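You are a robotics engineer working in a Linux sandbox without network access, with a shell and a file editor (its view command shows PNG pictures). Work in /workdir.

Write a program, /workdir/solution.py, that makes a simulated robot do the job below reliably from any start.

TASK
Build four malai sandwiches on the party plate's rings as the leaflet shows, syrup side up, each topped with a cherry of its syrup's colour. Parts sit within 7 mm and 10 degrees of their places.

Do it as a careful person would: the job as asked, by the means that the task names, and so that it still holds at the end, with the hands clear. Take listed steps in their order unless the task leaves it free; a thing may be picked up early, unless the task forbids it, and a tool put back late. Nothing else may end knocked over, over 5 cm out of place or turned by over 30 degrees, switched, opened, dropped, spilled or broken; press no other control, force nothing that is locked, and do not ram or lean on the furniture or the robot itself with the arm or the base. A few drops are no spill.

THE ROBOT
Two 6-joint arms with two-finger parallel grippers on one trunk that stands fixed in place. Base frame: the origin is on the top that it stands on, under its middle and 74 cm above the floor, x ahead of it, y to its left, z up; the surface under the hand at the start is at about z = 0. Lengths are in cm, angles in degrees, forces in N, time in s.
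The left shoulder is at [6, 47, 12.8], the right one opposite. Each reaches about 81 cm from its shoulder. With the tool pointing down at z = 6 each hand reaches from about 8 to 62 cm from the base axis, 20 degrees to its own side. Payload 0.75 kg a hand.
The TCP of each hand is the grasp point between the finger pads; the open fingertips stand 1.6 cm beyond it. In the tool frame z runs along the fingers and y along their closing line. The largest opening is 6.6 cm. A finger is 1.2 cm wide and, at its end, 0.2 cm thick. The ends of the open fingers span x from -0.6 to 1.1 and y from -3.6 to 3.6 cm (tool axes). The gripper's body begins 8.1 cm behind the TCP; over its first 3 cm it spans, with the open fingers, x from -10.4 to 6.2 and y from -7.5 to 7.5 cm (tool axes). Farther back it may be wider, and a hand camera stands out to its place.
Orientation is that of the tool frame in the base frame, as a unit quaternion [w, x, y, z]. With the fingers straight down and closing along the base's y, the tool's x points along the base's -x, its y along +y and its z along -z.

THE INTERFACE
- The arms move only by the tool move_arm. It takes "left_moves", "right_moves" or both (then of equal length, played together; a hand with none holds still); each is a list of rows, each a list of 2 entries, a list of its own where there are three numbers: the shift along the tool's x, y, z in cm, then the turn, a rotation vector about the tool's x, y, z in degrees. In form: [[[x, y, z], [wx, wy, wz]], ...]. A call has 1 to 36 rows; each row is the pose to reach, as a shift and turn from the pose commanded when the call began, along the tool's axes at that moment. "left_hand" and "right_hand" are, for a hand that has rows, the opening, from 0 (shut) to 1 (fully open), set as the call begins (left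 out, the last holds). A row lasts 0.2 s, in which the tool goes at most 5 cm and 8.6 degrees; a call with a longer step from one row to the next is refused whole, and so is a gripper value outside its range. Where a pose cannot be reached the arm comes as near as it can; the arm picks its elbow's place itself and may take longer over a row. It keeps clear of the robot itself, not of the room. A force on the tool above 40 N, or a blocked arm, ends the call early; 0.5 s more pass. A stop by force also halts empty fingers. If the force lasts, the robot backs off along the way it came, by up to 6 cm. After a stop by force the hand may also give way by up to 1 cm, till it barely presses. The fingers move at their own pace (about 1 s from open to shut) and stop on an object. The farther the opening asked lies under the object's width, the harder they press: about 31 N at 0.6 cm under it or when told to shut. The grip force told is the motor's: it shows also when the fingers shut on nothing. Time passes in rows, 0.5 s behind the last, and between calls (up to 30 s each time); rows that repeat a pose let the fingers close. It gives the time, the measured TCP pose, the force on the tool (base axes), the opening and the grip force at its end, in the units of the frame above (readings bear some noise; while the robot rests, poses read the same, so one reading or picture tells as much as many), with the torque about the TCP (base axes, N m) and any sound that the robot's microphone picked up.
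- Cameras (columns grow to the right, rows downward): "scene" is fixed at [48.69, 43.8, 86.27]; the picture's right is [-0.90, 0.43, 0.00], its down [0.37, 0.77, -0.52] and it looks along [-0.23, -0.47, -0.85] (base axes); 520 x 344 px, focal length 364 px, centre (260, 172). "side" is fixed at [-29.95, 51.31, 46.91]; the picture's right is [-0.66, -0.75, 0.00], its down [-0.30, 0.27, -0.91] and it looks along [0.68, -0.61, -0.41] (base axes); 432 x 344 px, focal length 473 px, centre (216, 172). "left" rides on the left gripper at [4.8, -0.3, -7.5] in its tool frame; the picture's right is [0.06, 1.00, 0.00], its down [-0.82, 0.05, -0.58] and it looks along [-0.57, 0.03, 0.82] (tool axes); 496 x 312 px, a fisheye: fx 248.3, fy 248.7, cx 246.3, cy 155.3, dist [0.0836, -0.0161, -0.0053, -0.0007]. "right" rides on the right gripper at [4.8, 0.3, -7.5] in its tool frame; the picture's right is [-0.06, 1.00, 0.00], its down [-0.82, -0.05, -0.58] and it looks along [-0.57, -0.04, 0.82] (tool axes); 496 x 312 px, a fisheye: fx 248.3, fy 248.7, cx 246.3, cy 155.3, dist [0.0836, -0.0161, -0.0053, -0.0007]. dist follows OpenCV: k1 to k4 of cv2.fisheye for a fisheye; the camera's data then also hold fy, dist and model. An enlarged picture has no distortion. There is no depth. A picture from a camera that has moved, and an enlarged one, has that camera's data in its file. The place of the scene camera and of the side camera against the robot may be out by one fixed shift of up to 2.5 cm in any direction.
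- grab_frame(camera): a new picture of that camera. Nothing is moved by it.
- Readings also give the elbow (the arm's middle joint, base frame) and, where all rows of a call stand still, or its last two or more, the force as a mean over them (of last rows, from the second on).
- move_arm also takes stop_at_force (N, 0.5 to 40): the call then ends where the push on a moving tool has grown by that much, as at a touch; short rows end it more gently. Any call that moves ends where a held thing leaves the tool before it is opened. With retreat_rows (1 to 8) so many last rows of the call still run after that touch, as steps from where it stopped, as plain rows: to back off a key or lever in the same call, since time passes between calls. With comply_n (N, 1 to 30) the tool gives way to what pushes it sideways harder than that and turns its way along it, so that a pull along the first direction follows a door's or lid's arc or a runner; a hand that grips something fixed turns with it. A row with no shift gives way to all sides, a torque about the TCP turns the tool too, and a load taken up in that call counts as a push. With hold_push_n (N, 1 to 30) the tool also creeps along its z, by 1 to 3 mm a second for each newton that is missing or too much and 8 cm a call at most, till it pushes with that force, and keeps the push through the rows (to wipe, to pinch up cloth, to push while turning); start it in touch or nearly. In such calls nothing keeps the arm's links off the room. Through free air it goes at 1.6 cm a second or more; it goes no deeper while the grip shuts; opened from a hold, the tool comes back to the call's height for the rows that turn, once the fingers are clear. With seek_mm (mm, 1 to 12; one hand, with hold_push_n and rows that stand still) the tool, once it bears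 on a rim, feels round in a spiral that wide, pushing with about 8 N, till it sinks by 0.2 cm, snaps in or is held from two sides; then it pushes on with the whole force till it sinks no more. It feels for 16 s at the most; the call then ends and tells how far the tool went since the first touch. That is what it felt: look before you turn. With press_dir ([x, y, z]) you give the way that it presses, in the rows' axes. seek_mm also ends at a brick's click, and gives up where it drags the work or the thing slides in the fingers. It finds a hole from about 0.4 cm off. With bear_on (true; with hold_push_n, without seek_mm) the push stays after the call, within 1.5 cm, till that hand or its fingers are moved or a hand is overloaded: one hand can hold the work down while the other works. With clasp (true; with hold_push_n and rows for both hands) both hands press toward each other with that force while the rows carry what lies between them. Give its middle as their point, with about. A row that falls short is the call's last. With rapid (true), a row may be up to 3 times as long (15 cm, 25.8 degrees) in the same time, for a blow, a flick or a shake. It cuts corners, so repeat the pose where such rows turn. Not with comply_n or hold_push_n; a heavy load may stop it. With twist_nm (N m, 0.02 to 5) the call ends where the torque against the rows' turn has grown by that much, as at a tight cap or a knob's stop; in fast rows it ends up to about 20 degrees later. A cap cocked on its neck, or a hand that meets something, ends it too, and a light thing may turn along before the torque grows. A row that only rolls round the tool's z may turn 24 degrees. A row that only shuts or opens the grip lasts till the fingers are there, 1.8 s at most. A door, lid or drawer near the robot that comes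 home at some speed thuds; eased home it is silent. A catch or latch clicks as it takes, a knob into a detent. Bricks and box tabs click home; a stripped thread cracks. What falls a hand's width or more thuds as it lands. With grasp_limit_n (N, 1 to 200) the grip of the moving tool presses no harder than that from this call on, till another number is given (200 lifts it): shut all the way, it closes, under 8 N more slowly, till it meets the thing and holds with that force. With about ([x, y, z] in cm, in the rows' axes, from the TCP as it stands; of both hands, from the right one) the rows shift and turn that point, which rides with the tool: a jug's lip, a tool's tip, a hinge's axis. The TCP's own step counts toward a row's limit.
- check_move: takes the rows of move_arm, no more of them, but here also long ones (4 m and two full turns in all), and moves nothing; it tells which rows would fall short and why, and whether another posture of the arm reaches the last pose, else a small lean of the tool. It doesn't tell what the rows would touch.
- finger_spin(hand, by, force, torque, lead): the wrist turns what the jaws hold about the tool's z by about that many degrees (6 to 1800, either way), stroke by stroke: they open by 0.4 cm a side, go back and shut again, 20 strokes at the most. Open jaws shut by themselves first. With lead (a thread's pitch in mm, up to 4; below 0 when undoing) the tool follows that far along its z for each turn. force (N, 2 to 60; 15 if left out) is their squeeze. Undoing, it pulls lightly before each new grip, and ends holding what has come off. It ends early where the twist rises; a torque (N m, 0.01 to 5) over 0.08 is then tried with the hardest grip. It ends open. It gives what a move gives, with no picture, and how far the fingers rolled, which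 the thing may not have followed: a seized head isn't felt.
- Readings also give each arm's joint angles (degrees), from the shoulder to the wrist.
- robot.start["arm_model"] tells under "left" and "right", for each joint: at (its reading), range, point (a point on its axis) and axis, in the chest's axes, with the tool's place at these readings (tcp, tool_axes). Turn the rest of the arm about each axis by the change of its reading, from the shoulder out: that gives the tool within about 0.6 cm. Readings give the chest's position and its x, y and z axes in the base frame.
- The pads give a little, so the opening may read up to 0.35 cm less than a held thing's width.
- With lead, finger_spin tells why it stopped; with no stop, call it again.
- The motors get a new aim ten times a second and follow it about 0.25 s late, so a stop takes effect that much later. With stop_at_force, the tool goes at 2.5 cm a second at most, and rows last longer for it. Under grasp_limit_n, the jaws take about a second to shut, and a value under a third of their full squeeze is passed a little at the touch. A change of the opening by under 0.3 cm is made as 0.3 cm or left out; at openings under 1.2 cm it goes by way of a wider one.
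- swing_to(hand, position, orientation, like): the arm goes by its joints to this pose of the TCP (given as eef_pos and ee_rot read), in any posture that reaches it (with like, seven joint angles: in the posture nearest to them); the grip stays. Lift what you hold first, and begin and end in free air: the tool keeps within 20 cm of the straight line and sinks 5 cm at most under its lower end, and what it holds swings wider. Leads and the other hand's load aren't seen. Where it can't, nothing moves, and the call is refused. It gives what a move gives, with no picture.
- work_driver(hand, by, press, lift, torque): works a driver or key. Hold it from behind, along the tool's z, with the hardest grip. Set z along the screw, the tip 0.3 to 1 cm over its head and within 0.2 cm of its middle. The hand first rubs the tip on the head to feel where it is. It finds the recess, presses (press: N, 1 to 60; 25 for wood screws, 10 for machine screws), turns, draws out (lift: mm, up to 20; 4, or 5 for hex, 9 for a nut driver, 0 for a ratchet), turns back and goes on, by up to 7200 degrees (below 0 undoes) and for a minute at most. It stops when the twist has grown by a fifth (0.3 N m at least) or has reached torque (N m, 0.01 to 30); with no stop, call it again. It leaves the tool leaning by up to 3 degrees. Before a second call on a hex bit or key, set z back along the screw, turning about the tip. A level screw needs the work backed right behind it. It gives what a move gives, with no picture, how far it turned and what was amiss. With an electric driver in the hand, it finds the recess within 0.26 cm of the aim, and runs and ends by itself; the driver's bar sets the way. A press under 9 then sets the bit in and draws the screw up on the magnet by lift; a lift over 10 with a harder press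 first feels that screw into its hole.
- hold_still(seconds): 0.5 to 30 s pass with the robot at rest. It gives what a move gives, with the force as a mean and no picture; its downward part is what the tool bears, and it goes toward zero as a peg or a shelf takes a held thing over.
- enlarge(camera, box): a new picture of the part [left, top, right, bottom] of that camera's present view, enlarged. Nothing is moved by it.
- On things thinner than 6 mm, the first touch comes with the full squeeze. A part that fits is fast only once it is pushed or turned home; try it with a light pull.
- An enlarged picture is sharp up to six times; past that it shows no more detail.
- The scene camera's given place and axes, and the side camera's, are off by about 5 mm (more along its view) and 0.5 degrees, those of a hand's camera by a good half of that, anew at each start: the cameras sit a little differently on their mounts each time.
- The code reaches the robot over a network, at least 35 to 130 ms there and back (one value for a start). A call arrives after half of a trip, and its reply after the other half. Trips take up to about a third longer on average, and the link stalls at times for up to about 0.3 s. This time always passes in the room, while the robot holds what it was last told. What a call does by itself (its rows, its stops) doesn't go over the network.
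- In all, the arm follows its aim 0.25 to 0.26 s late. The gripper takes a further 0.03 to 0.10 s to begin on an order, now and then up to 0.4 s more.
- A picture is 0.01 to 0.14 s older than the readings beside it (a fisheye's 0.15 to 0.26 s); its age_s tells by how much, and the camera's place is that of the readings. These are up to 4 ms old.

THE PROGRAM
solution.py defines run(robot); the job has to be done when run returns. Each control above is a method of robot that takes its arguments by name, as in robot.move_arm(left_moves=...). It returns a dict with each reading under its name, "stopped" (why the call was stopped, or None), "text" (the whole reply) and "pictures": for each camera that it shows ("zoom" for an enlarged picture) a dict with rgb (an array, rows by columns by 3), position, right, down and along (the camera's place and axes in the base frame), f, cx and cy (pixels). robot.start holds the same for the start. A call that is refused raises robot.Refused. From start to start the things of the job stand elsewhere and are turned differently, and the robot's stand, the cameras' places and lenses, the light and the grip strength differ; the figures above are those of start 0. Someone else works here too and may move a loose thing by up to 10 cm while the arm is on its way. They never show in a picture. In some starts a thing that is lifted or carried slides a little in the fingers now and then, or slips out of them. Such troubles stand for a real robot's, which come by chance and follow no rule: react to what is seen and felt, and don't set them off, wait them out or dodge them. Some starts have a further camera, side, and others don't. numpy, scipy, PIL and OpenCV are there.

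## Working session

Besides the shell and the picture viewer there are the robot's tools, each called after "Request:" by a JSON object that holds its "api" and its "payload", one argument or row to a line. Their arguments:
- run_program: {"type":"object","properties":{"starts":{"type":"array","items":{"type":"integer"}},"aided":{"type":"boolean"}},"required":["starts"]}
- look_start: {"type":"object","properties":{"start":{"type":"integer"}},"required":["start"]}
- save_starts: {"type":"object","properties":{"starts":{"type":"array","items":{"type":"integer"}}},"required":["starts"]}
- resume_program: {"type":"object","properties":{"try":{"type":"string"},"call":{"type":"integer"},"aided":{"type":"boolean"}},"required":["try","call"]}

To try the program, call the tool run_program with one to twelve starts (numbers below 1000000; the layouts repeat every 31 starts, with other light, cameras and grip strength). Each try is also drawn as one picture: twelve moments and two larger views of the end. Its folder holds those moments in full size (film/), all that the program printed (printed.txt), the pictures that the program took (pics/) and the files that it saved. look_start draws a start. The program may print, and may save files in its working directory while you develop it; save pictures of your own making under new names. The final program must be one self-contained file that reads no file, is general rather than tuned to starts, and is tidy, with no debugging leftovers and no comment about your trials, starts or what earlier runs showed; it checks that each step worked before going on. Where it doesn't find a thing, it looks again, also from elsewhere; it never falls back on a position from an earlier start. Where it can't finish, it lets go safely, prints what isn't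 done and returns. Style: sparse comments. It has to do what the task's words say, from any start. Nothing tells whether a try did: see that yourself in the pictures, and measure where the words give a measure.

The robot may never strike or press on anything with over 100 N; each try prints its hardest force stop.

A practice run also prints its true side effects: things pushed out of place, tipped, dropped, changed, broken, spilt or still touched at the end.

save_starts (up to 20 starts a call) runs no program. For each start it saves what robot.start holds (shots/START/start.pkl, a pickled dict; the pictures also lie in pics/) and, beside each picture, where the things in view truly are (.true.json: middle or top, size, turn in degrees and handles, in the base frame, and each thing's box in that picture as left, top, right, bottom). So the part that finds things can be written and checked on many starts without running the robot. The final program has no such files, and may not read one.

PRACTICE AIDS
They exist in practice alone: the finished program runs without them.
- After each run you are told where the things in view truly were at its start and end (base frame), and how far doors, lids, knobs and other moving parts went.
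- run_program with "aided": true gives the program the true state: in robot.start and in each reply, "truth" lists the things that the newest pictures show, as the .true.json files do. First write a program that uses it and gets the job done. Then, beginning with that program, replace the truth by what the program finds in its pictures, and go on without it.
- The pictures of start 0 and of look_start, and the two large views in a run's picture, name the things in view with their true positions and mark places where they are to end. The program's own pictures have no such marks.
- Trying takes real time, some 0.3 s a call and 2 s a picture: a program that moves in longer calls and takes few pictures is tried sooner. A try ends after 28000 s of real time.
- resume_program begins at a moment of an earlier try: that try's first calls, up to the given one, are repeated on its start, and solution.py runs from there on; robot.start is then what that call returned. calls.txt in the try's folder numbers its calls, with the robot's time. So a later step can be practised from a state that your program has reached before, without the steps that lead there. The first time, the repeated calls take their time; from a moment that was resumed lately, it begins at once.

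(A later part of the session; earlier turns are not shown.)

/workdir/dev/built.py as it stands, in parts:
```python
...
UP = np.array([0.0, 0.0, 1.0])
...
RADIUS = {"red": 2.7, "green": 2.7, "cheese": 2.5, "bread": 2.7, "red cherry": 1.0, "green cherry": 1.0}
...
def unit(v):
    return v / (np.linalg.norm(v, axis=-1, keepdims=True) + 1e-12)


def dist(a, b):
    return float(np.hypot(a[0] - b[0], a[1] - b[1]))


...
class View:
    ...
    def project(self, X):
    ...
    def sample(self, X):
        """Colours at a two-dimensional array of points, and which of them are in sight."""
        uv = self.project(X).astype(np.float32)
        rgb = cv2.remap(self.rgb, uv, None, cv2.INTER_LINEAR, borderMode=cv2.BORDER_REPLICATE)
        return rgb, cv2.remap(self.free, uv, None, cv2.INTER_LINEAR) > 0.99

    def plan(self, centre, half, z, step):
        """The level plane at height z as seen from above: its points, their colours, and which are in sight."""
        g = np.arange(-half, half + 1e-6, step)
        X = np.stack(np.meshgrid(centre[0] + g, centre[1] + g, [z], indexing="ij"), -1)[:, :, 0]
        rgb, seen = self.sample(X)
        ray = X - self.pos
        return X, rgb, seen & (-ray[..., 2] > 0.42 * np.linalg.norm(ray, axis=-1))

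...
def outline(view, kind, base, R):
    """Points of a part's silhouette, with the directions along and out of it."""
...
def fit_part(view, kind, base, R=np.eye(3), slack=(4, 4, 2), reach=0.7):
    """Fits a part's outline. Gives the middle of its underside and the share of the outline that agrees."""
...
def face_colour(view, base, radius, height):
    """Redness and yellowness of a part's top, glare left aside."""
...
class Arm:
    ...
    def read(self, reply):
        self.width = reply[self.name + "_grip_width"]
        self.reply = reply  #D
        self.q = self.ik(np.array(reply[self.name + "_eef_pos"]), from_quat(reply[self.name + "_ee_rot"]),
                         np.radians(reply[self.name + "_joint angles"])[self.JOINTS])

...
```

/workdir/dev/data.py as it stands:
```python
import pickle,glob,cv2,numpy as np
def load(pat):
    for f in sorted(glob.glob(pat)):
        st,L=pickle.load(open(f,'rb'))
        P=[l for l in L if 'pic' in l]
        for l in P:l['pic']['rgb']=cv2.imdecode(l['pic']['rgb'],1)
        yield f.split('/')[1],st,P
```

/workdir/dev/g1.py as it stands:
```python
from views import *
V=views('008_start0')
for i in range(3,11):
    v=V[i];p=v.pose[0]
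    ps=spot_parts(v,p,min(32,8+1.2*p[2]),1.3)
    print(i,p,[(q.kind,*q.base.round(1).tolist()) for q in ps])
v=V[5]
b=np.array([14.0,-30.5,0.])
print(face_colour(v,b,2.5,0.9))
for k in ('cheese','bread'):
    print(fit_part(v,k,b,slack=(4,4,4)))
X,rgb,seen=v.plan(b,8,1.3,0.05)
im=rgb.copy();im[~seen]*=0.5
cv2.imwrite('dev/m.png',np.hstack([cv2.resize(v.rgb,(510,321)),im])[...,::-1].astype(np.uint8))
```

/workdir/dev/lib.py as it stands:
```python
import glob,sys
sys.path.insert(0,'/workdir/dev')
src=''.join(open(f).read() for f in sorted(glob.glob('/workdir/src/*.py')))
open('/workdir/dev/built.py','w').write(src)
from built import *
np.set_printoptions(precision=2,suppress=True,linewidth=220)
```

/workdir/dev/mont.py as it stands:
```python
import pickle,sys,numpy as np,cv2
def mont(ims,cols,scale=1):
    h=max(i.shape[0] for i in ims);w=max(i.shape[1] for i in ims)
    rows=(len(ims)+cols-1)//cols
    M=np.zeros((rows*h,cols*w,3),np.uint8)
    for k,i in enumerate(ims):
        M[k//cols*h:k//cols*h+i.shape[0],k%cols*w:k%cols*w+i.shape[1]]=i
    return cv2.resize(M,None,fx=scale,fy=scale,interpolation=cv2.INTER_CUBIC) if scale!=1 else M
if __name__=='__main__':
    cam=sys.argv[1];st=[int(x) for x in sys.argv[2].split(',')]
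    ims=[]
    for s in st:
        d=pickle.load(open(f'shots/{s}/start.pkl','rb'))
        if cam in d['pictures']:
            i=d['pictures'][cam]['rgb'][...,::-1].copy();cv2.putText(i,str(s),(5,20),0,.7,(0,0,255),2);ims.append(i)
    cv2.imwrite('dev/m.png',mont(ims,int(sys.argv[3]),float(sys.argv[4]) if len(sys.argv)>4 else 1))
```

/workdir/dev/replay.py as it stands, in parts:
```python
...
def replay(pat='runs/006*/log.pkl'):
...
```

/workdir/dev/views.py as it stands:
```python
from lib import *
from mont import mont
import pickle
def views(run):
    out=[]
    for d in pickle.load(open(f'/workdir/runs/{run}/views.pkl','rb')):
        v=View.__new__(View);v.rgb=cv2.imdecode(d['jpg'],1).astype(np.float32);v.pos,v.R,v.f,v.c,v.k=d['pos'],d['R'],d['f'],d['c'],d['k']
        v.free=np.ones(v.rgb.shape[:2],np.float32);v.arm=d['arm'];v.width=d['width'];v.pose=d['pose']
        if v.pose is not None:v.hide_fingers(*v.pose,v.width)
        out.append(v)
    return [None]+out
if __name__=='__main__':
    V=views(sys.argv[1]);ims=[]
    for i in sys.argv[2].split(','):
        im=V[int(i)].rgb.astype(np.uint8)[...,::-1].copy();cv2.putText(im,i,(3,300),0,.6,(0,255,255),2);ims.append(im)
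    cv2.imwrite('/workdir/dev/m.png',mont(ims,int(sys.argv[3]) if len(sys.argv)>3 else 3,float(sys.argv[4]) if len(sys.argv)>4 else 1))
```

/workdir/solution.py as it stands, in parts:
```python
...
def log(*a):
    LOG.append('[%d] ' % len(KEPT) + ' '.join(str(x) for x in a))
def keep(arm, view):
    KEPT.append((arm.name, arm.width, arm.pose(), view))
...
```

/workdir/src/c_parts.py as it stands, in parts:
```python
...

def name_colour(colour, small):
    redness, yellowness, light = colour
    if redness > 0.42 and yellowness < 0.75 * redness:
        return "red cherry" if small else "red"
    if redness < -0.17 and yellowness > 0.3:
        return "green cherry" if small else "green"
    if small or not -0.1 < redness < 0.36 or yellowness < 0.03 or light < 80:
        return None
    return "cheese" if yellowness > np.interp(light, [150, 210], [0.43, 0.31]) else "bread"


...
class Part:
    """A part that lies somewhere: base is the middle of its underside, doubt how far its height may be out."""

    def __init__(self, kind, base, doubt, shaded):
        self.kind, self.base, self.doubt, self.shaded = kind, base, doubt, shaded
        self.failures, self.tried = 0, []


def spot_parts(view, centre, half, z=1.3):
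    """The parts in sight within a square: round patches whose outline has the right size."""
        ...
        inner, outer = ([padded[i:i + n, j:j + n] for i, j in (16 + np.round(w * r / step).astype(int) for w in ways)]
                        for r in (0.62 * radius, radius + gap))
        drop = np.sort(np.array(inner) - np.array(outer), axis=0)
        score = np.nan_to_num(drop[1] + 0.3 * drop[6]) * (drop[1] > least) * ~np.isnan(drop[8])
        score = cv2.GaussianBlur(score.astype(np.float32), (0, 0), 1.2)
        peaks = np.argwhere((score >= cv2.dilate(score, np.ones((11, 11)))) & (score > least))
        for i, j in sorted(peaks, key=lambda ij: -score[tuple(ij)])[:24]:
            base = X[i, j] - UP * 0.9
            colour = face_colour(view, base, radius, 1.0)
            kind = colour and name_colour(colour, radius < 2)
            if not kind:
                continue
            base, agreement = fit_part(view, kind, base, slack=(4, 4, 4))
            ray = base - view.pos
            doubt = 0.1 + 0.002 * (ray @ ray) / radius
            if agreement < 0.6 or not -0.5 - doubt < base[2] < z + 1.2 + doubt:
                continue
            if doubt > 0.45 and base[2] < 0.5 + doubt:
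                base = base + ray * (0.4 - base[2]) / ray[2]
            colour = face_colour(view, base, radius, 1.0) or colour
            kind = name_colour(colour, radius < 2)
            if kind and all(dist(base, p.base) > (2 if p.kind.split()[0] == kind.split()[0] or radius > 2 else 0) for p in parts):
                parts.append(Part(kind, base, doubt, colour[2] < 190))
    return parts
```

View /workdir/dev/m.png

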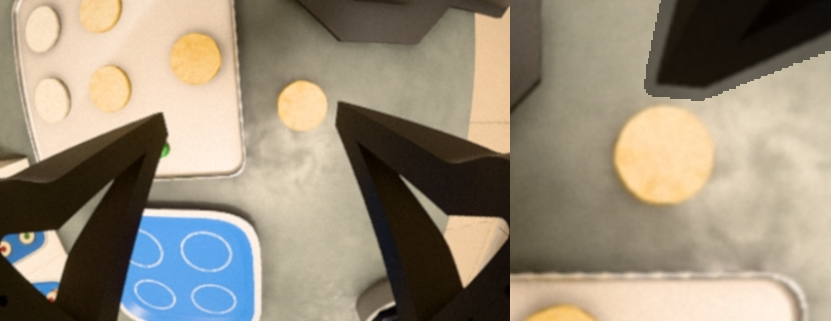

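```bash
cd /workdir && cat dev/replay.py dev/truths.py dev/f8.py; ls runs/006_start31 | head; cat runs/008_start0/calls.txt | head -12; sed -n 70,140p runs/008_start0/log.txt | cut -c1-200
```

```text
from lib import *
from data import load
AB={'red syrup round':'red','green syrup round':'green','malai cheese disc':'cheese','small white bread round':'bread','red candied cherry':'red cherry','green candied cherry':'green cherry'}
class Fake:
    def grab_frame(s,camera):return {'pictures':{camera:s.pic}}
def replay(pat='runs/006*/log.pkl'):
  for name,st,P in load(pat):
    T=[(AB[t['name']],np.array(t['centre'])-UP*HEIGHT[AB[t['name']]]/2) for t in st['truth'] if t['name'] in AB]
    for a in('left','right'):
        Q=[l for l in P if l['arm']==a and 'dist' in l['pic']]
        rb=Fake();rb.start=dict(st,**Q[0]['r']);rb.start['pictures']={a:Q[0]['pic']}
        A=Arm(rb,a)
        for l in Q[-3:]+Q[:4]:
            A.read(l['r']);rb.pic=l['pic'];v=A.look();g=spot_plate(v);f=g and fit_plate(v,*g,(24,16,8,4,3,2))
            if f:A.learn(*f)
        V=[]
        for l in Q:
            A.read(l['r']);rb.pic=l['pic'];v=A.look();v.p=A.pose()[0];V.append(v)
        yield name,A,V,T,st
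import json,glob,pickle
for s in range(31):
    T={}
    for f in glob.glob(f'shots/{s}/pics/*.true.json'):
        for t in json.load(open(f))['things']:
            T[(t['name'],tuple(t['centre']))]=t
    d=pickle.load(open(f'shots/{s}/start.pkl','rb'))
    print('START',s,len(T),d['left_eef_pos'],d['right_eef_pos'],d['chest position'],d['arm_model']['left']['point'][1],d['arm_model']['right']['point'][1])
    ab={'party plate':'P','red syrup round':'R','green syrup round':'G','malai cheese disc':'C','small white bread round':'W','red candied cherry':'r','green candied cherry':'g'}
    print('   ',' '.join(f"{ab.get(k[0],k[0])}({k[1][0]},{k[1][1]})"+(f"yaw{T[k]['yaw']} {T[k]['size']}" if k[0]=='party plate' else '') for k in sorted(T)))
from replay import *
from mont import mont
import time
st_={};ims=[];tt=[]
for name,A,V,T,st in replay():
    for vi,v in enumerate(V):
        t0=time.time();Ps=spot_parts(v,v.p,34,lowest=-5,highest=5);tt.append(time.time()-t0);used=set()
        for k,c in T:
            X,al,o=outline(v,k,c,np.eye(3));vis=v.sample((X+.3*o)[None])[1].mean();r=c-v.pos;ang=-r[2]/np.linalg.norm(r)
            m=[p for p in Ps if np.linalg.norm(np.cross(unit(r),p.base-c))<1.5]
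            used|={id(p) for p in m}
            if vis>.95 and ang>.5 and abs(c-v.p)[:2].max()<30:
                s=st_.setdefault(k,[0,0,0,[],[]]);s[0]+=1
                if m:s[1]+=1;s[2]+=m[0].kind==k;s[3].append(m[0].base[2]-c[2]);s[4].append(m[0].dbg[0])
                if not m or m[0].kind!=k:
                    u=v.project(c);im=cv2.getRectSubPix(v.rgb,(100,100),tuple(u.tolist())).astype(np.uint8)[...,::-1].copy();im=cv2.resize(im,None,fx=1.5,fy=1.5);cv2.putText(im,'miss '+k+(' '+m[0].kind if m else ''),(2,12),0,.4,(0,0,255),1);cv2.putText(im,f'{name[-2:]}{A.name[0]}{vi}',(2,140),0,.4,(0,0,255),1);ims.append(im)
        for p in Ps:
            if id(p) not in used and not(p.kind=='green cherry' and A.name=='right' and p.base[0]<33 and p.base[1]<-15) and -1.5<p.base[2]<2:
                print('FP',name[-2:],A.name,vi,p.kind,p.base,'%.2f %.2f'%p.dbg[:2],np.array(p.dbg[2]))
for k,s in st_.items():print(k,s[:3],'z',np.percentile(s[3],[0,2,50,98,100]),'ag',np.percentile(s[4],[2,10,50]))
print(np.mean(tt),len(ims));cv2.imwrite('dev/m.png',mont(ims[:72],12))
calls.txt
film
film.png
log.pkl
pics
printed.txt
solution.py
1 0.1 s grab_frame
2 5.1 s move_arm
3 5.2 s grab_frame
4 8.5 s move_arm
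5 10.8 s move_arm
6 10.9 s grab_frame
7 13.3 s move_arm
8 13.6 s grab_frame
9 20.0 s move_arm
10 20.1 s grab_frame
11 26.4 s move_arm
12 26.5 s grab_frame
[40]   low [-32.95  10.  ] crowd 0.01 [33.82 29.02  0.22] [-0.06  0.06  0.04] 0.94
[40]   grip [-0.14 -0.02 -0.07] 4.84 2.4
[41]   carry [-67.63] slid [-0.12 -0.02  0.24] 0.61 plate True [0.22 0.18 0.03]
[41]   down [ 0.05  0.13 -0.09] 4.84
[42]   check green 2 [-0.08  0.08 -0.  ] 0.84 True
[42] MOVE right cheese [ 33.54 -34.16   0.4 ] to 2 True
[42]    go right [ 32.59 -34.61   8.69] left [ 0.   -0.26 -0.06] 
[43]   hover right [25. 10.] ('cheese', array([ 33.81, -34.22,   0.53]))
[44]   low [24.69 10.  ] crowd 0.00 [ 33.77 -34.23   0.49] [-0.03 -0.01 -0.03] 1.00
[44]   grip [-0.01 -0.1  -0.04] 4.93 4.2
[44]    go right [27.   -3.09  5.25] left [-0.11  0.24  0.24] 
[45]   carry [64.47] slid [ 0.01 -0.04  0.09] 0.70 plate True [-0.38 -0.17 -0.21]
[46]   carry [64.47] slid [-0.02  0.01  0.02] 0.72 plate True [-0.04  0.02  0.03]
[46]    go right [26.54 -3.26  3.42] left [-0.33  0.15  0.03] touch
[46]   down [-0.33  0.15  0.03] 4.93
[47]   check cheese 2 [ 0.24 -0.22 -0.01] 0.77 True
[47] MOVE right cheese [ 23.84 -35.97   0.4 ] to 0 True
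[48]   hover right [31.74 10.  ] ('cheese', array([ 23.87, -36.01,   0.71]))
[49]   low [31.6 10. ] crowd 0.00 [ 23.9  -36.     0.58] [ 0.03  0.02 -0.14] 1.00
[49]   grip [-0.05 -0.05  0.03] 4.93 4.3
[50]   carry [55.32] slid [ 0.   -0.02  0.09] 0.77 plate True [-0.02  0.03 -0.01]
[50]   down [-0.16  0.05 -0.11] 4.93
[51]   check cheese 0 [ 0.14 -0.06 -0.01] 0.86 False
[51] MOVE right cheese [ 33.82 -42.87   0.44] to 3 True
[52]   hover right [ 8.43 10.  ] ('cheese', array([ 33.9 , -42.81,   0.47]))
[53]   low [ 8.54 10.  ] crowd 0.00 [ 33.91 -42.83   0.46] [ 0.01 -0.03 -0.01] 1.00
[53]   grip [ 0.05 -0.07  0.05] 4.86 4.9
[54]   carry [59.85] slid [ 0.05 -0.   -0.02] 0.72 plate True [ 0.14 -0.12  0.05]
[54]   down [-0.17  0.15  0.01] 4.84
[55]   check cheese 3 [ 0.12 -0.23 -0.02] 0.88 True
[55] no move
[55]    go left [34. 38. 20.] left [-0.22 -0.03  0.2 ] 
[57]    go left [18. 32. 18.] left [-0.27  0.04  0.01] 
[65] no move
[65]    go right [ 26. -34.  14.] left [-0.07 -0.31 -0.1 ] 
[75] no move
[85] no move
[85]    go left [34. 38. 20.] left [0.22 0.14 0.14] 
[94]    go right [ 34. -22.  20.] left [-0.06  0.14 -0.22] 
[95] no move
[100]    go right [ 34. -38.  20.] left [ 0.26 -0.07  0.03] 
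[105] no move
[115] no move
[125] no move
[135] no move
[145] no move
[155] no move
[156]    go left [24. 38. 20.] left [-0.05  0.24 -0.05] 
[162]    go right [ 18. -32.  18.] left [ 0.1  -0.21  0.11] 
[163]    go right [ 24. -22.  22.] left [ 0.29 -0.09  0.03] 
[164]    go right [ 34. -22.  20.] left [-0.19  0.33 -0.11] 
[165] no move
[165]    go right [ 26. -34.  14.] left [-0.24  0.11  0.03] 
[170]    go right [ 34. -38.  20.] left [0.02 0.37 0.02] 
[172]    go right [ 18. -32.  18.] left [ 0.17 -0.14  0.13] 
[173]    go right [ 24. -22.  22.] left [ 0.26 -0.24 -0.05] 
[174]    go right [ 34. -22.  20.] left [-0.38  0.45 -0.2 ] 
[174]    go right [ 34. -22.  20.] left [ 0.63 -0.74  0.07] 
[174]    go right [ 34. -22.  20.] left [-0.63  0.73  0.22] 
[174] Traceback (most recent call last):
  File "solution.py", line 921, in run
    _run(robot)
    ~~~~^^^^^^^
  File "solution.py", line 908, in run
    Job(robot).run()
    ~~~~~~~~~~~~~~^^
  File "solution.py", line 895, in run
    self.survey(arm)
    ~~~~~~~~~~~^^^^^
  File "solution.py", line 865, in survey
    self.travel(arm, np.array([x, y * arm.side, z], float), np.radians(heading * arm.side), np.radians(tilt), FULL_OPEN)
```

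```bash
cd /workdir && cat > dev/g2.py <<'EOF'
from replay import *
import pickle
rows=[]
for name,A,V,T,st in replay():
    for vi,v in enumerate(V):
        for k,c in T:
            if k not in('cheese','bread'):continue
            X,al,o=outline(v,k,c,np.eye(3));vis=v.sample((X+.3*o)[None])[1].mean();r=c-v.pos;d=np.linalg.norm(r);ang=-r[2]/d
            if vis<.8 or ang<.5 or d>42:continue
            b,ag=fit_part(v,k,c,slack=(4,4,4),reach=1.0)
            if ag<.6 or dist(b,c)>2:continue
            col=face_colour(v,b,2.5,1.0)
            if col is None:continue
            bc,agc=fit_part(v,'cheese',b,slack=(4,4,4));bb,agb=fit_part(v,'bread',b,slack=(4,4,4))
            _,rgb,seen=v.plan(b,1.5,b[2]+1,0.25)
            rows.append((k=='cheese',*col,d,bc[2],agc,bb[2],agb,c[2],int(name[-2:]),A.name=='left',*np.median(rgb[seen],0),-v.pos[2]))
pickle.dump(np.array(rows,float),open('dev/pale.pkl','wb'))
EOF
python dev/g2.py; cat > dev/g3.py <<'EOF'
import pickle,numpy as np,cv2
R=pickle.load(open('dev/pale.pkl','rb'));print(R.shape)
def sc(x,y,xr,yr,t):
    im=np.full((420,420,3),255,np.uint8)
    for f in np.linspace(0,1,6):
        cv2.line(im,(int(f*400+10),0),(int(f*400+10),420),(220,)*3);cv2.line(im,(0,int(410-f*400)),(420,int(410-f*400)),(220,)*3)
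        cv2.putText(im,'%.3g'%(xr[0]+f*(xr[1]-xr[0])),(int(f*380),418),0,.35,(0,0,0));cv2.putText(im,'%.3g'%(yr[0]+f*(yr[1]-yr[0])),(0,int(405-f*395)),0,.35,(0,0,0))
    for a,b,c in zip(x,y,R[:,0]):cv2.circle(im,(int((a-xr[0])/(xr[1]-xr[0])*400+10),int(410-(b-yr[0])/(yr[1]-yr[0])*400)),2,(0,0,255) if c else (255,0,0),-1)
    cv2.putText(im,t,(50,15),0,.5,(0,0,0));return im
H=-R[:,-1]
cv2.imwrite('dev/m.png',np.hstack([sc(R[:,3],R[:,2],(50,250),(0,1),'yellow vs light'),sc(H,(R[:,5]-.4)/H,(5,40),(-.15,.25),'z(cheese fit)/H'),sc(H,(R[:,7]-.4)/H,(5,40),(-.25,.15),'z(bread fit)/H')]))
EOF
python dev/g3.py
```

```text
Traceback (most recent call last):
  File "/workdir/dev/g2.py", line 4, in <module>
    for name,A,V,T,st in replay():
                         ~~~~~~^^
  File "/workdir/dev/replay.py", line 14, in replay
    A.read(l['r']);rb.pic=l['pic'];v=A.look();g=spot_plate(v);f=g and fit_plate(v,*g,(24,16,8,4,3,2))
                                     ~~~~~~^^
  File "/workdir/dev/built.py", line 447, in look
    keep(self, view)  #D
    ^^^^
NameError: name 'keep' is not defined
Traceback (most recent call last):
  File "/workdir/dev/g3.py", line 2, in <module>
    R=pickle.load(open('dev/pale.pkl','rb'));print(R.shape)
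                  ~~~~^^^^^^^^^^^^^^^^^^^^^
FileNotFoundError: [Errno 2] No such file or directory: 'dev/pale.pkl'
```

View /workdir/dev/m.png

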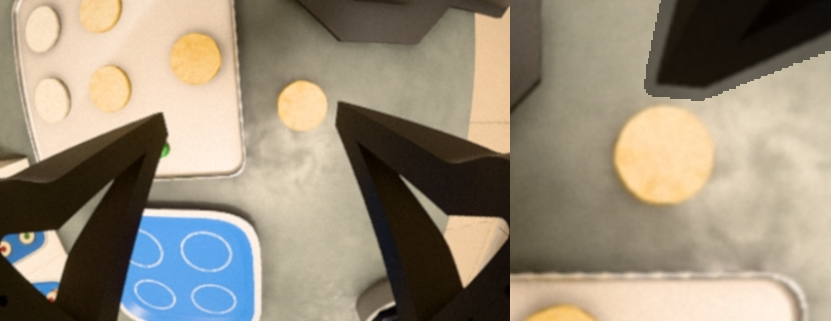

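```bash
cd /workdir && python - <<'EOF'
s=open('dev/lib.py').read()
s=s.replace("open('/workdir/dev/built.py','w').write(src)","open('/workdir/dev/built.py','w').write(src+'\\ndef keep(*a):pass\\ndef log(*a):pass\\n')")
open('dev/lib.py','w').write(s)
EOF
python dev/g2.py; python dev/g3.py
```

```text
(367, 16)
```

View /workdir/dev/m.png

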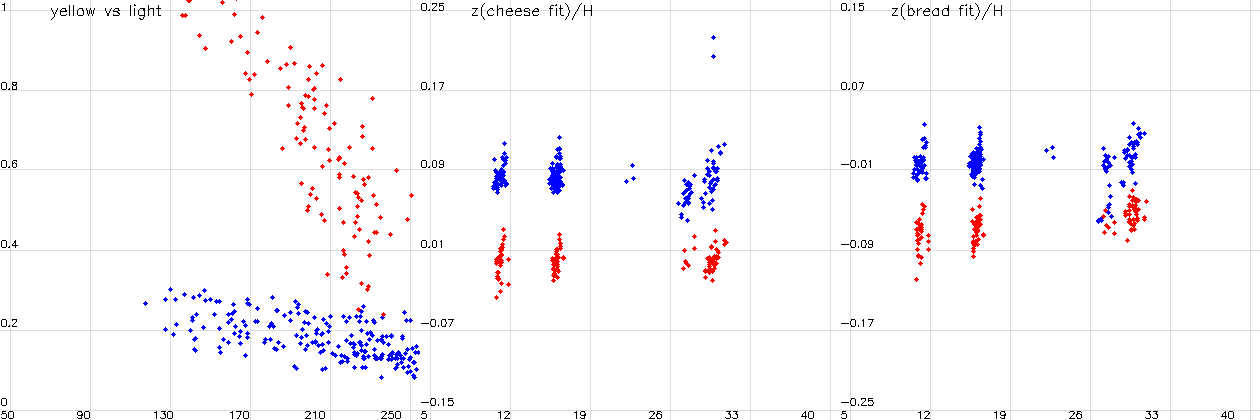

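```bash
cd /workdir && cat > dev/g4.py <<'EOF'
from views import *
V=views('008_start0');ims=[]
for i,k in ((21,'green'),(29,'red'),(37,'red'),(50,'cheese')):
    v=V[i];p,R=v.pose
    b0=p+R@[0.3,0,1.75];b,ag=fit_part(v,k,b0,slack=(1,1,1))
    print(i,(b-p)@R,ag,v.width)
    im=cv2.resize(v.rgb[60:260,130:370],None,fx=2.5,fy=2.5,interpolation=cv2.INTER_CUBIC).clip(0,255).astype(np.uint8)[...,::-1].copy()
    for u in v.project(outline(v,k,b,np.eye(3))[0]):
        cv2.circle(im,(int((u[0]-130+.5)*2.5),int((u[1]-60+.5)*2.5)),1,(255,0,255),-1)
    ims.append(im)
cv2.imwrite('dev/m.png',mont(ims,2))
EOF
python dev/g4.py
```

```text
21 [0.22 0.02 2.38] 0.71875 4.91
29 [0.22 0.06 2.16] 0.5625 4.73
37 [ 0.2  -0.01  2.09] 0.609375 4.86
50 [ 0.46 -0.02  1.82] 0.765625 4.93
```

View /workdir/dev/m.png

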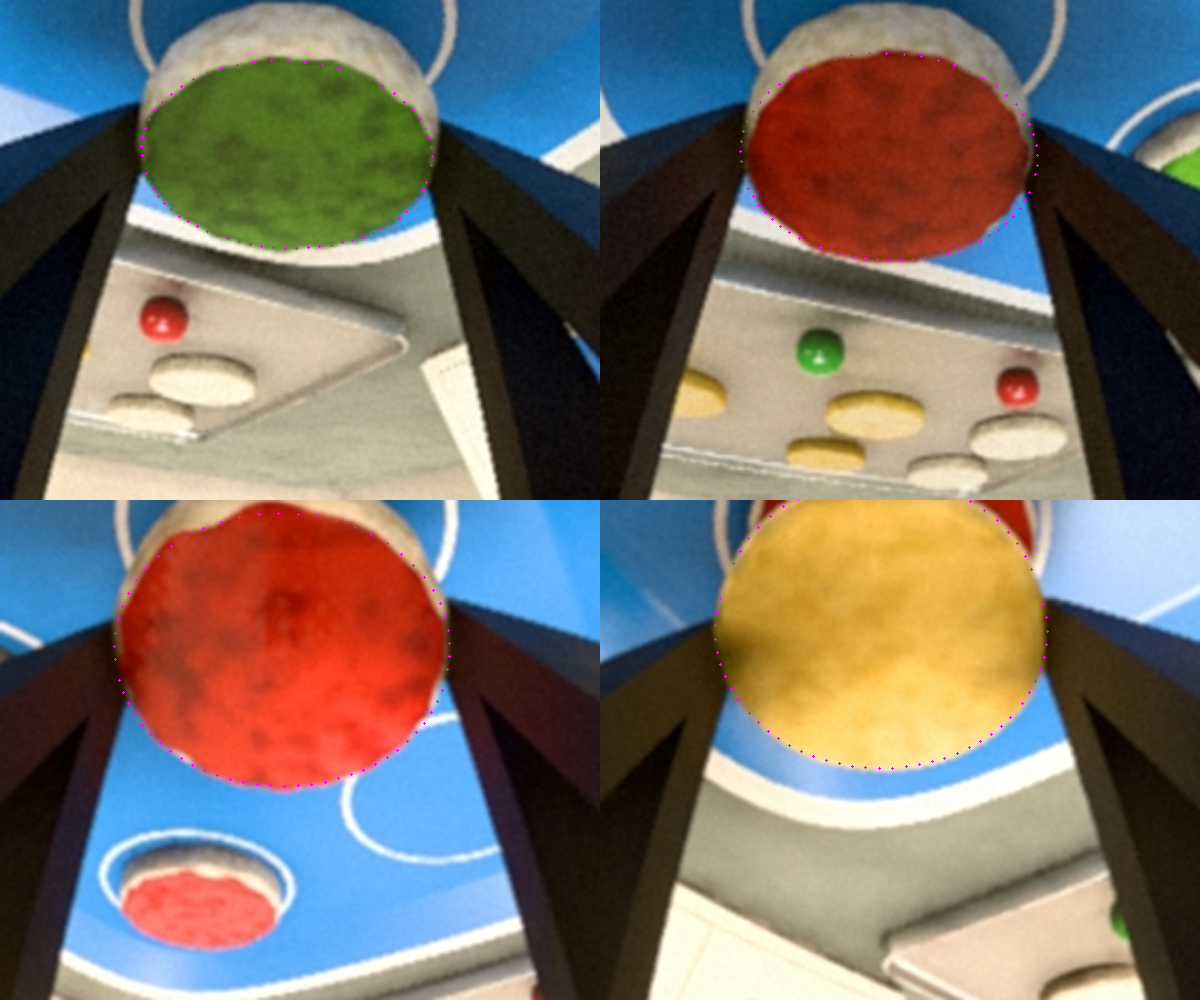

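```bash
cd /workdir && cat > dev/g4.py <<'EOF'
from views import *
V=views('008_start0');ims=[]
for i,k in ((21,'green'),(25,'green'),(29,'red'),(33,'red'),(37,'red'),(41,'green'),(45,'cheese'),(50,'cheese'),(54,'cheese')):
    v=V[i];p,R=v.pose
    b0=p+R@[0.3,0,1.75];out=[]
    for add,bulge in((None,0),(0.1,0),(0.1,0.25),(0.2,0)):
        s=1 if add is None else min(1,(v.width+add)/2/RADIUS[k])
        y=unit(R[:,1]*[1,1,0]);x=np.cross(y,UP)
        M=np.eye(3)-(1-s)*np.outer(y,y)+(1-s)*bulge*np.outer(x,x)
        b,ag=fit_part(v,k,b0,M,slack=(1,1,1));out.append(np.r_[(b-p)@R,ag])
    print(i,k,v.width,'%.0f'%np.degrees(np.arcsin(-R[2,0])),*out)
EOF
python dev/g4.py; grep -n "slid" runs/008_start0/log.txt | cut -c1-90
```

```text
21 green 4.91 24 [0.22 0.02 2.38 0.72] [0.35 0.01 2.12 0.73] [0.29 0.02 2.22 0.73] [0.32 0.02 2.18 0.73]
25 green 4.77 10 [ 0.28 -0.01  2.12  0.55] [ 0.39 -0.02  1.88  0.72] [ 0.32 -0.03  2.01  0.67] [ 0.38 -0.    1.92  0.66]
29 red 4.73 20 [0.22 0.06 2.16 0.56] [0.35 0.   1.9  0.75] [0.25 0.01 2.06 0.72] [ 0.32 -0.    1.95  0.7 ]
33 red 4.86 10 [ 0.33 -0.03  2.02  0.61] [0.43 0.   1.79 0.75] [0.36 0.01 1.91 0.7 ] [0.4  0.   1.86 0.75]
37 red 4.86 10 [ 0.2  -0.01  2.09  0.61] [ 0.37 -0.    1.81  0.7 ] [ 0.32 -0.01  1.9   0.72] [ 0.33 -0.01  1.87  0.67]
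41 green 4.84 10 [ 0.22 -0.01  2.04  0.66] [ 0.34 -0.    1.79  0.7 ] [ 0.26 -0.    1.92  0.69] [ 0.32 -0.    1.84  0.72]
45 cheese 4.93 10 [ 0.29 -0.03  1.81  0.75] [ 0.29 -0.03  1.81  0.75] [ 0.29 -0.03  1.81  0.75] [ 0.29 -0.03  1.81  0.75]
50 cheese 4.93 10 [ 0.46 -0.02  1.82  0.77] [ 0.46 -0.02  1.82  0.77] [ 0.46 -0.02  1.82  0.77] [ 0.46 -0.02  1.82  0.77]
54 cheese 4.84 10 [0.35 0.   1.71 0.72] [0.37 0.01 1.68 0.73] [0.36 0.01 1.69 0.73] [0.35 0.   1.71 0.72]
26:[21]   carry [-63.8] slid [-0.19  0.02  0.38] 0.67 plate True [-0.12 -0.08  0.01]
36:[25]   carry [49.3] slid [-0.05  0.01  0.18] 0.47 plate True [ 0.02 -0.02  0.03]
45:[29]   carry [-71.68] slid [-0.08  0.06  0.17] 0.52 plate True [0.17 0.31 0.06]
54:[33]   carry [-59.27] slid [-0.07 -0.02  0.22] 0.59 plate True [-0.04  0.08 -0.12]
63:[37]   carry [59.43] slid [-0.11 -0.08  0.23] 0.52 plate True [ 0.05 -0.01  0.03]
72:[41]   carry [-67.63] slid [-0.12 -0.02  0.24] 0.61 plate True [0.22 0.18 0.03]
81:[45]   carry [64.47] slid [ 0.01 -0.04  0.09] 0.70 plate True [-0.38 -0.17 -0.21]
82:[46]   carry [64.47] slid [-0.02  0.01  0.02] 0.72 plate True [-0.04  0.02  0.03]
90:[50]   carry [55.32] slid [ 0.   -0.02  0.09] 0.77 plate True [-0.02  0.03 -0.01]
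97:[54]   carry [59.85] slid [ 0.05 -0.   -0.02] 0.72 plate True [ 0.14 -0.12  0.05]
```

```bash
cd /workdir && cp -r src dev/src_v1 && python - <<'EOF'
import re
s=open('src/c_parts.py').read()
s=s.replace('''def name_colour(colour, small):
    redness, yellowness, light = colour
''','''def name_part(view, base, small):
    """The kind of a part by its colour. In bright light cheese is as pale as bread, and its size decides."""
    colour = face_colour(view, base, 0.95 if small else 2.55, 1.0)
    if colour is None:
        return None
    redness, yellowness, light = colour
''')
s=s.replace('''    return "cheese" if yellowness > np.interp(light, [150, 210], [0.43, 0.31]) else "bread"
''','''    lead = (yellowness - np.interp(light, [150, 200, 240], [0.43, 0.32, 0.24])) / 0.05
    if abs(lead) < 2:
        fitted, agreement = fit_part(view, "cheese", base, slack=(4, 4, 4))
        lead += (agreement > 0.5) * np.clip(2 - 50 * (fitted[2] - 0.3) / view.pos[2], -1.5, 2)
    return "cheese" if lead > 0 else "bread"
''')
s=s.replace('''    def __init__(self, kind, base, doubt, shaded):
        self.kind, self.base, self.doubt, self.shaded = kind, base, doubt, shaded
''','''    def __init__(self, kind, base, doubt=0.2):
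        self.kind, self.base, self.doubt = kind, base, doubt
''')
a=s.index("            colour = face_colour(view, base, radius, 1.0)\n");b=s.index("    return parts")
s=s[:a]+'''            if any(dist(base, part.base) < 1 for part in parts) or not (kind := name_part(view, base, radius < 2)):
                continue
            base, agreement = fit_part(view, kind, base, slack=(4, 4, 4))
            if agreement > 0.4 and (better := name_part(view, base, radius < 2)) not in (None, kind):
                kind, (base, agreement) = better, fit_part(view, better, base, slack=(4, 4, 4))
            ray = base - view.pos
            doubt = 0.1 + 0.002 * (ray @ ray) / radius
            if agreement < 0.6 or not -0.5 - doubt < base[2] < z + 1.2 + doubt:
                continue
            if doubt > 0.45 and base[2] < 0.5 + doubt:
                base = base + ray * (0.4 - base[2]) / ray[2]
            if not any(dist(base, p.base) < 2 and (radius > 2 or p.kind.split()[0] == kind.split()[0]) for p in parts):
                parts.append(Part(kind, base, doubt))
'''+s[b:]
s=s.replace("if any(dist(base, part.base) < 1 for part in parts) or not (kind","if radius > 2 and any(dist(base, part.base) < 1 for part in parts):\n                continue\n            if not (kind")
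open('src/c_parts.py','w').write(s)
EOF
cat > dev/f8.py <<'EOF'
from replay import *
from mont import mont
import time
st_={};ims=[];tt=[]
for name,A,V,T,st in replay():
    for vi,v in enumerate(V):
        t0=time.time();Ps=spot_parts(v,v.p,32);tt.append(time.time()-t0);used=set()
        for k,c in T:
            X,al,o=outline(v,k,c,np.eye(3));vis=v.sample((X+.3*o)[None])[1].mean();r=c-v.pos;ang=-r[2]/np.linalg.norm(r)
            m=[p for p in Ps if np.linalg.norm(np.cross(unit(r),p.base-c))<1.5]
            used|={id(p) for p in m}
            s=st_.setdefault(k,[0,0,0,0])
            if m and m[0].kind!=k:s[3]+=1;print('wrong',name[-2:],A.name,vi,k,m[0].kind,m[0].base,'%.2f'%m[0].doubt)
            if vis>.95 and ang>.5 and abs(c-v.p)[:2].max()<28:
                s[0]+=1
                if m:s[1]+=1;s[2]+=m[0].kind==k
        for p in Ps:
            if id(p) not in used and not(p.kind=='green cherry' and A.name=='right' and p.base[0]<33 and p.base[1]<-15) and p.base[0]<52:
                print('FP',name[-2:],A.name,vi,p.kind,p.base)
for k,s in st_.items():print(k,s)
print(np.mean(tt))
EOF
python dev/f8.py; python dev/g1.py | head -8
```

```text
FP 31 left 11 bread [43.61 26.24  0.24]
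FP 31 left 12 bread [43.8  25.98  0.4 ]
FP 31 left 16 green cherry [ 28.62 -27.51   0.4 ]
FP 38 left 16 green cherry [ 29.1  -27.67   0.4 ]
wrong 38 right 1 bread cheese [ 42.92 -42.78   0.4 ] 1.56
wrong 38 right 3 bread cheese [ 42.57 -43.04   0.4 ] 0.91
FP 44 left 16 green cherry [ 28.82 -27.89   0.4 ]
FP 55 left 5 red [29.2  27.59  0.37]
FP 55 left 6 red [29.08 27.63  0.35]
FP 55 left 7 red [29.13 27.76  0.35]
FP 55 left 16 green cherry [ 29.73 -27.28   0.4 ]
FP 58 left 16 green cherry [ 29.21 -27.67   0.4 ]
wrong 58 right 0 cheese bread [ 33.73 -33.96   0.4 ] 1.66
wrong 58 right 0 cheese bread [ 23.54 -31.45   0.4 ] 1.18
FP 61 left 16 green cherry [ 28.58 -28.13   0.4 ]
red [63, 62, 62, 0]
cheese [134, 134, 132, 2]
bread [214, 207, 207, 2]
red cherry [108, 108, 108, 0]
green [59, 59, 59, 0]
green cherry [58, 58, 58, 0]
0.06497344766792498
3 [ 34.   -37.94  20.51] [('cheese', 33.9, -42.9, 0.4), ('cheese', 33.6, -34.2, 0.4), ('bread', 42.2, -34.0, 0.4), ('bread', 42.4, -42.6, 0.4), ('red cherry', 37.5, -26.9, 0.4)]
4 [ 24.06 -37.99  20.22] [('cheese', 33.8, -42.9, 0.4), ('cheese', 23.8, -36.1, 0.4), ('cheese', 33.8, -34.2, 0.4), ('bread', 42.4, -42.8, 0.4), ('bread', 42.4, -34.2, 0.4)]
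5 [ 18.08 -31.99  17.96] [('cheese', 23.8, -36.0, 0.4), ('cheese', 33.8, -34.1, 0.4), ('cheese', 13.7, -30.8, 0.4), ('bread', 42.3, -42.6, 0.4), ('bread', 42.2, -34.1, 0.4), ('cheese', 33.9, -42.8, 0.4)]
6 [ 24.07 -22.06  22.23] [('cheese', 23.8, -36.0, 0.4), ('bread', 42.2, -34.1, 0.4), ('red cherry', 37.8, -27.2, 0.4), ('green cherry', 28.7, -27.2, 0.4)]
7 [ 34.03 -22.05  20.35] [('cheese', 33.7, -42.9, 0.4), ('cheese', 33.7, -34.3, 0.4), ('red cherry', 37.7, -27.2, 0.4), ('green cherry', 62.1, -20.5, 0.4)]
8 [ 26.12 -15.88  12.02] [('cheese', 33.7, -34.4, 0.4), ('bread', 42.2, -34.2, 0.4), ('red cherry', 37.9, -27.4, 0.4), ('green cherry', 28.6, -27.4, 0.4)]
9 [ 25.42 -16.7   14.1 ] [('red cherry', 37.8, -27.3, 0.4)]
10 [ 26.52 -15.08  10.19] []
```

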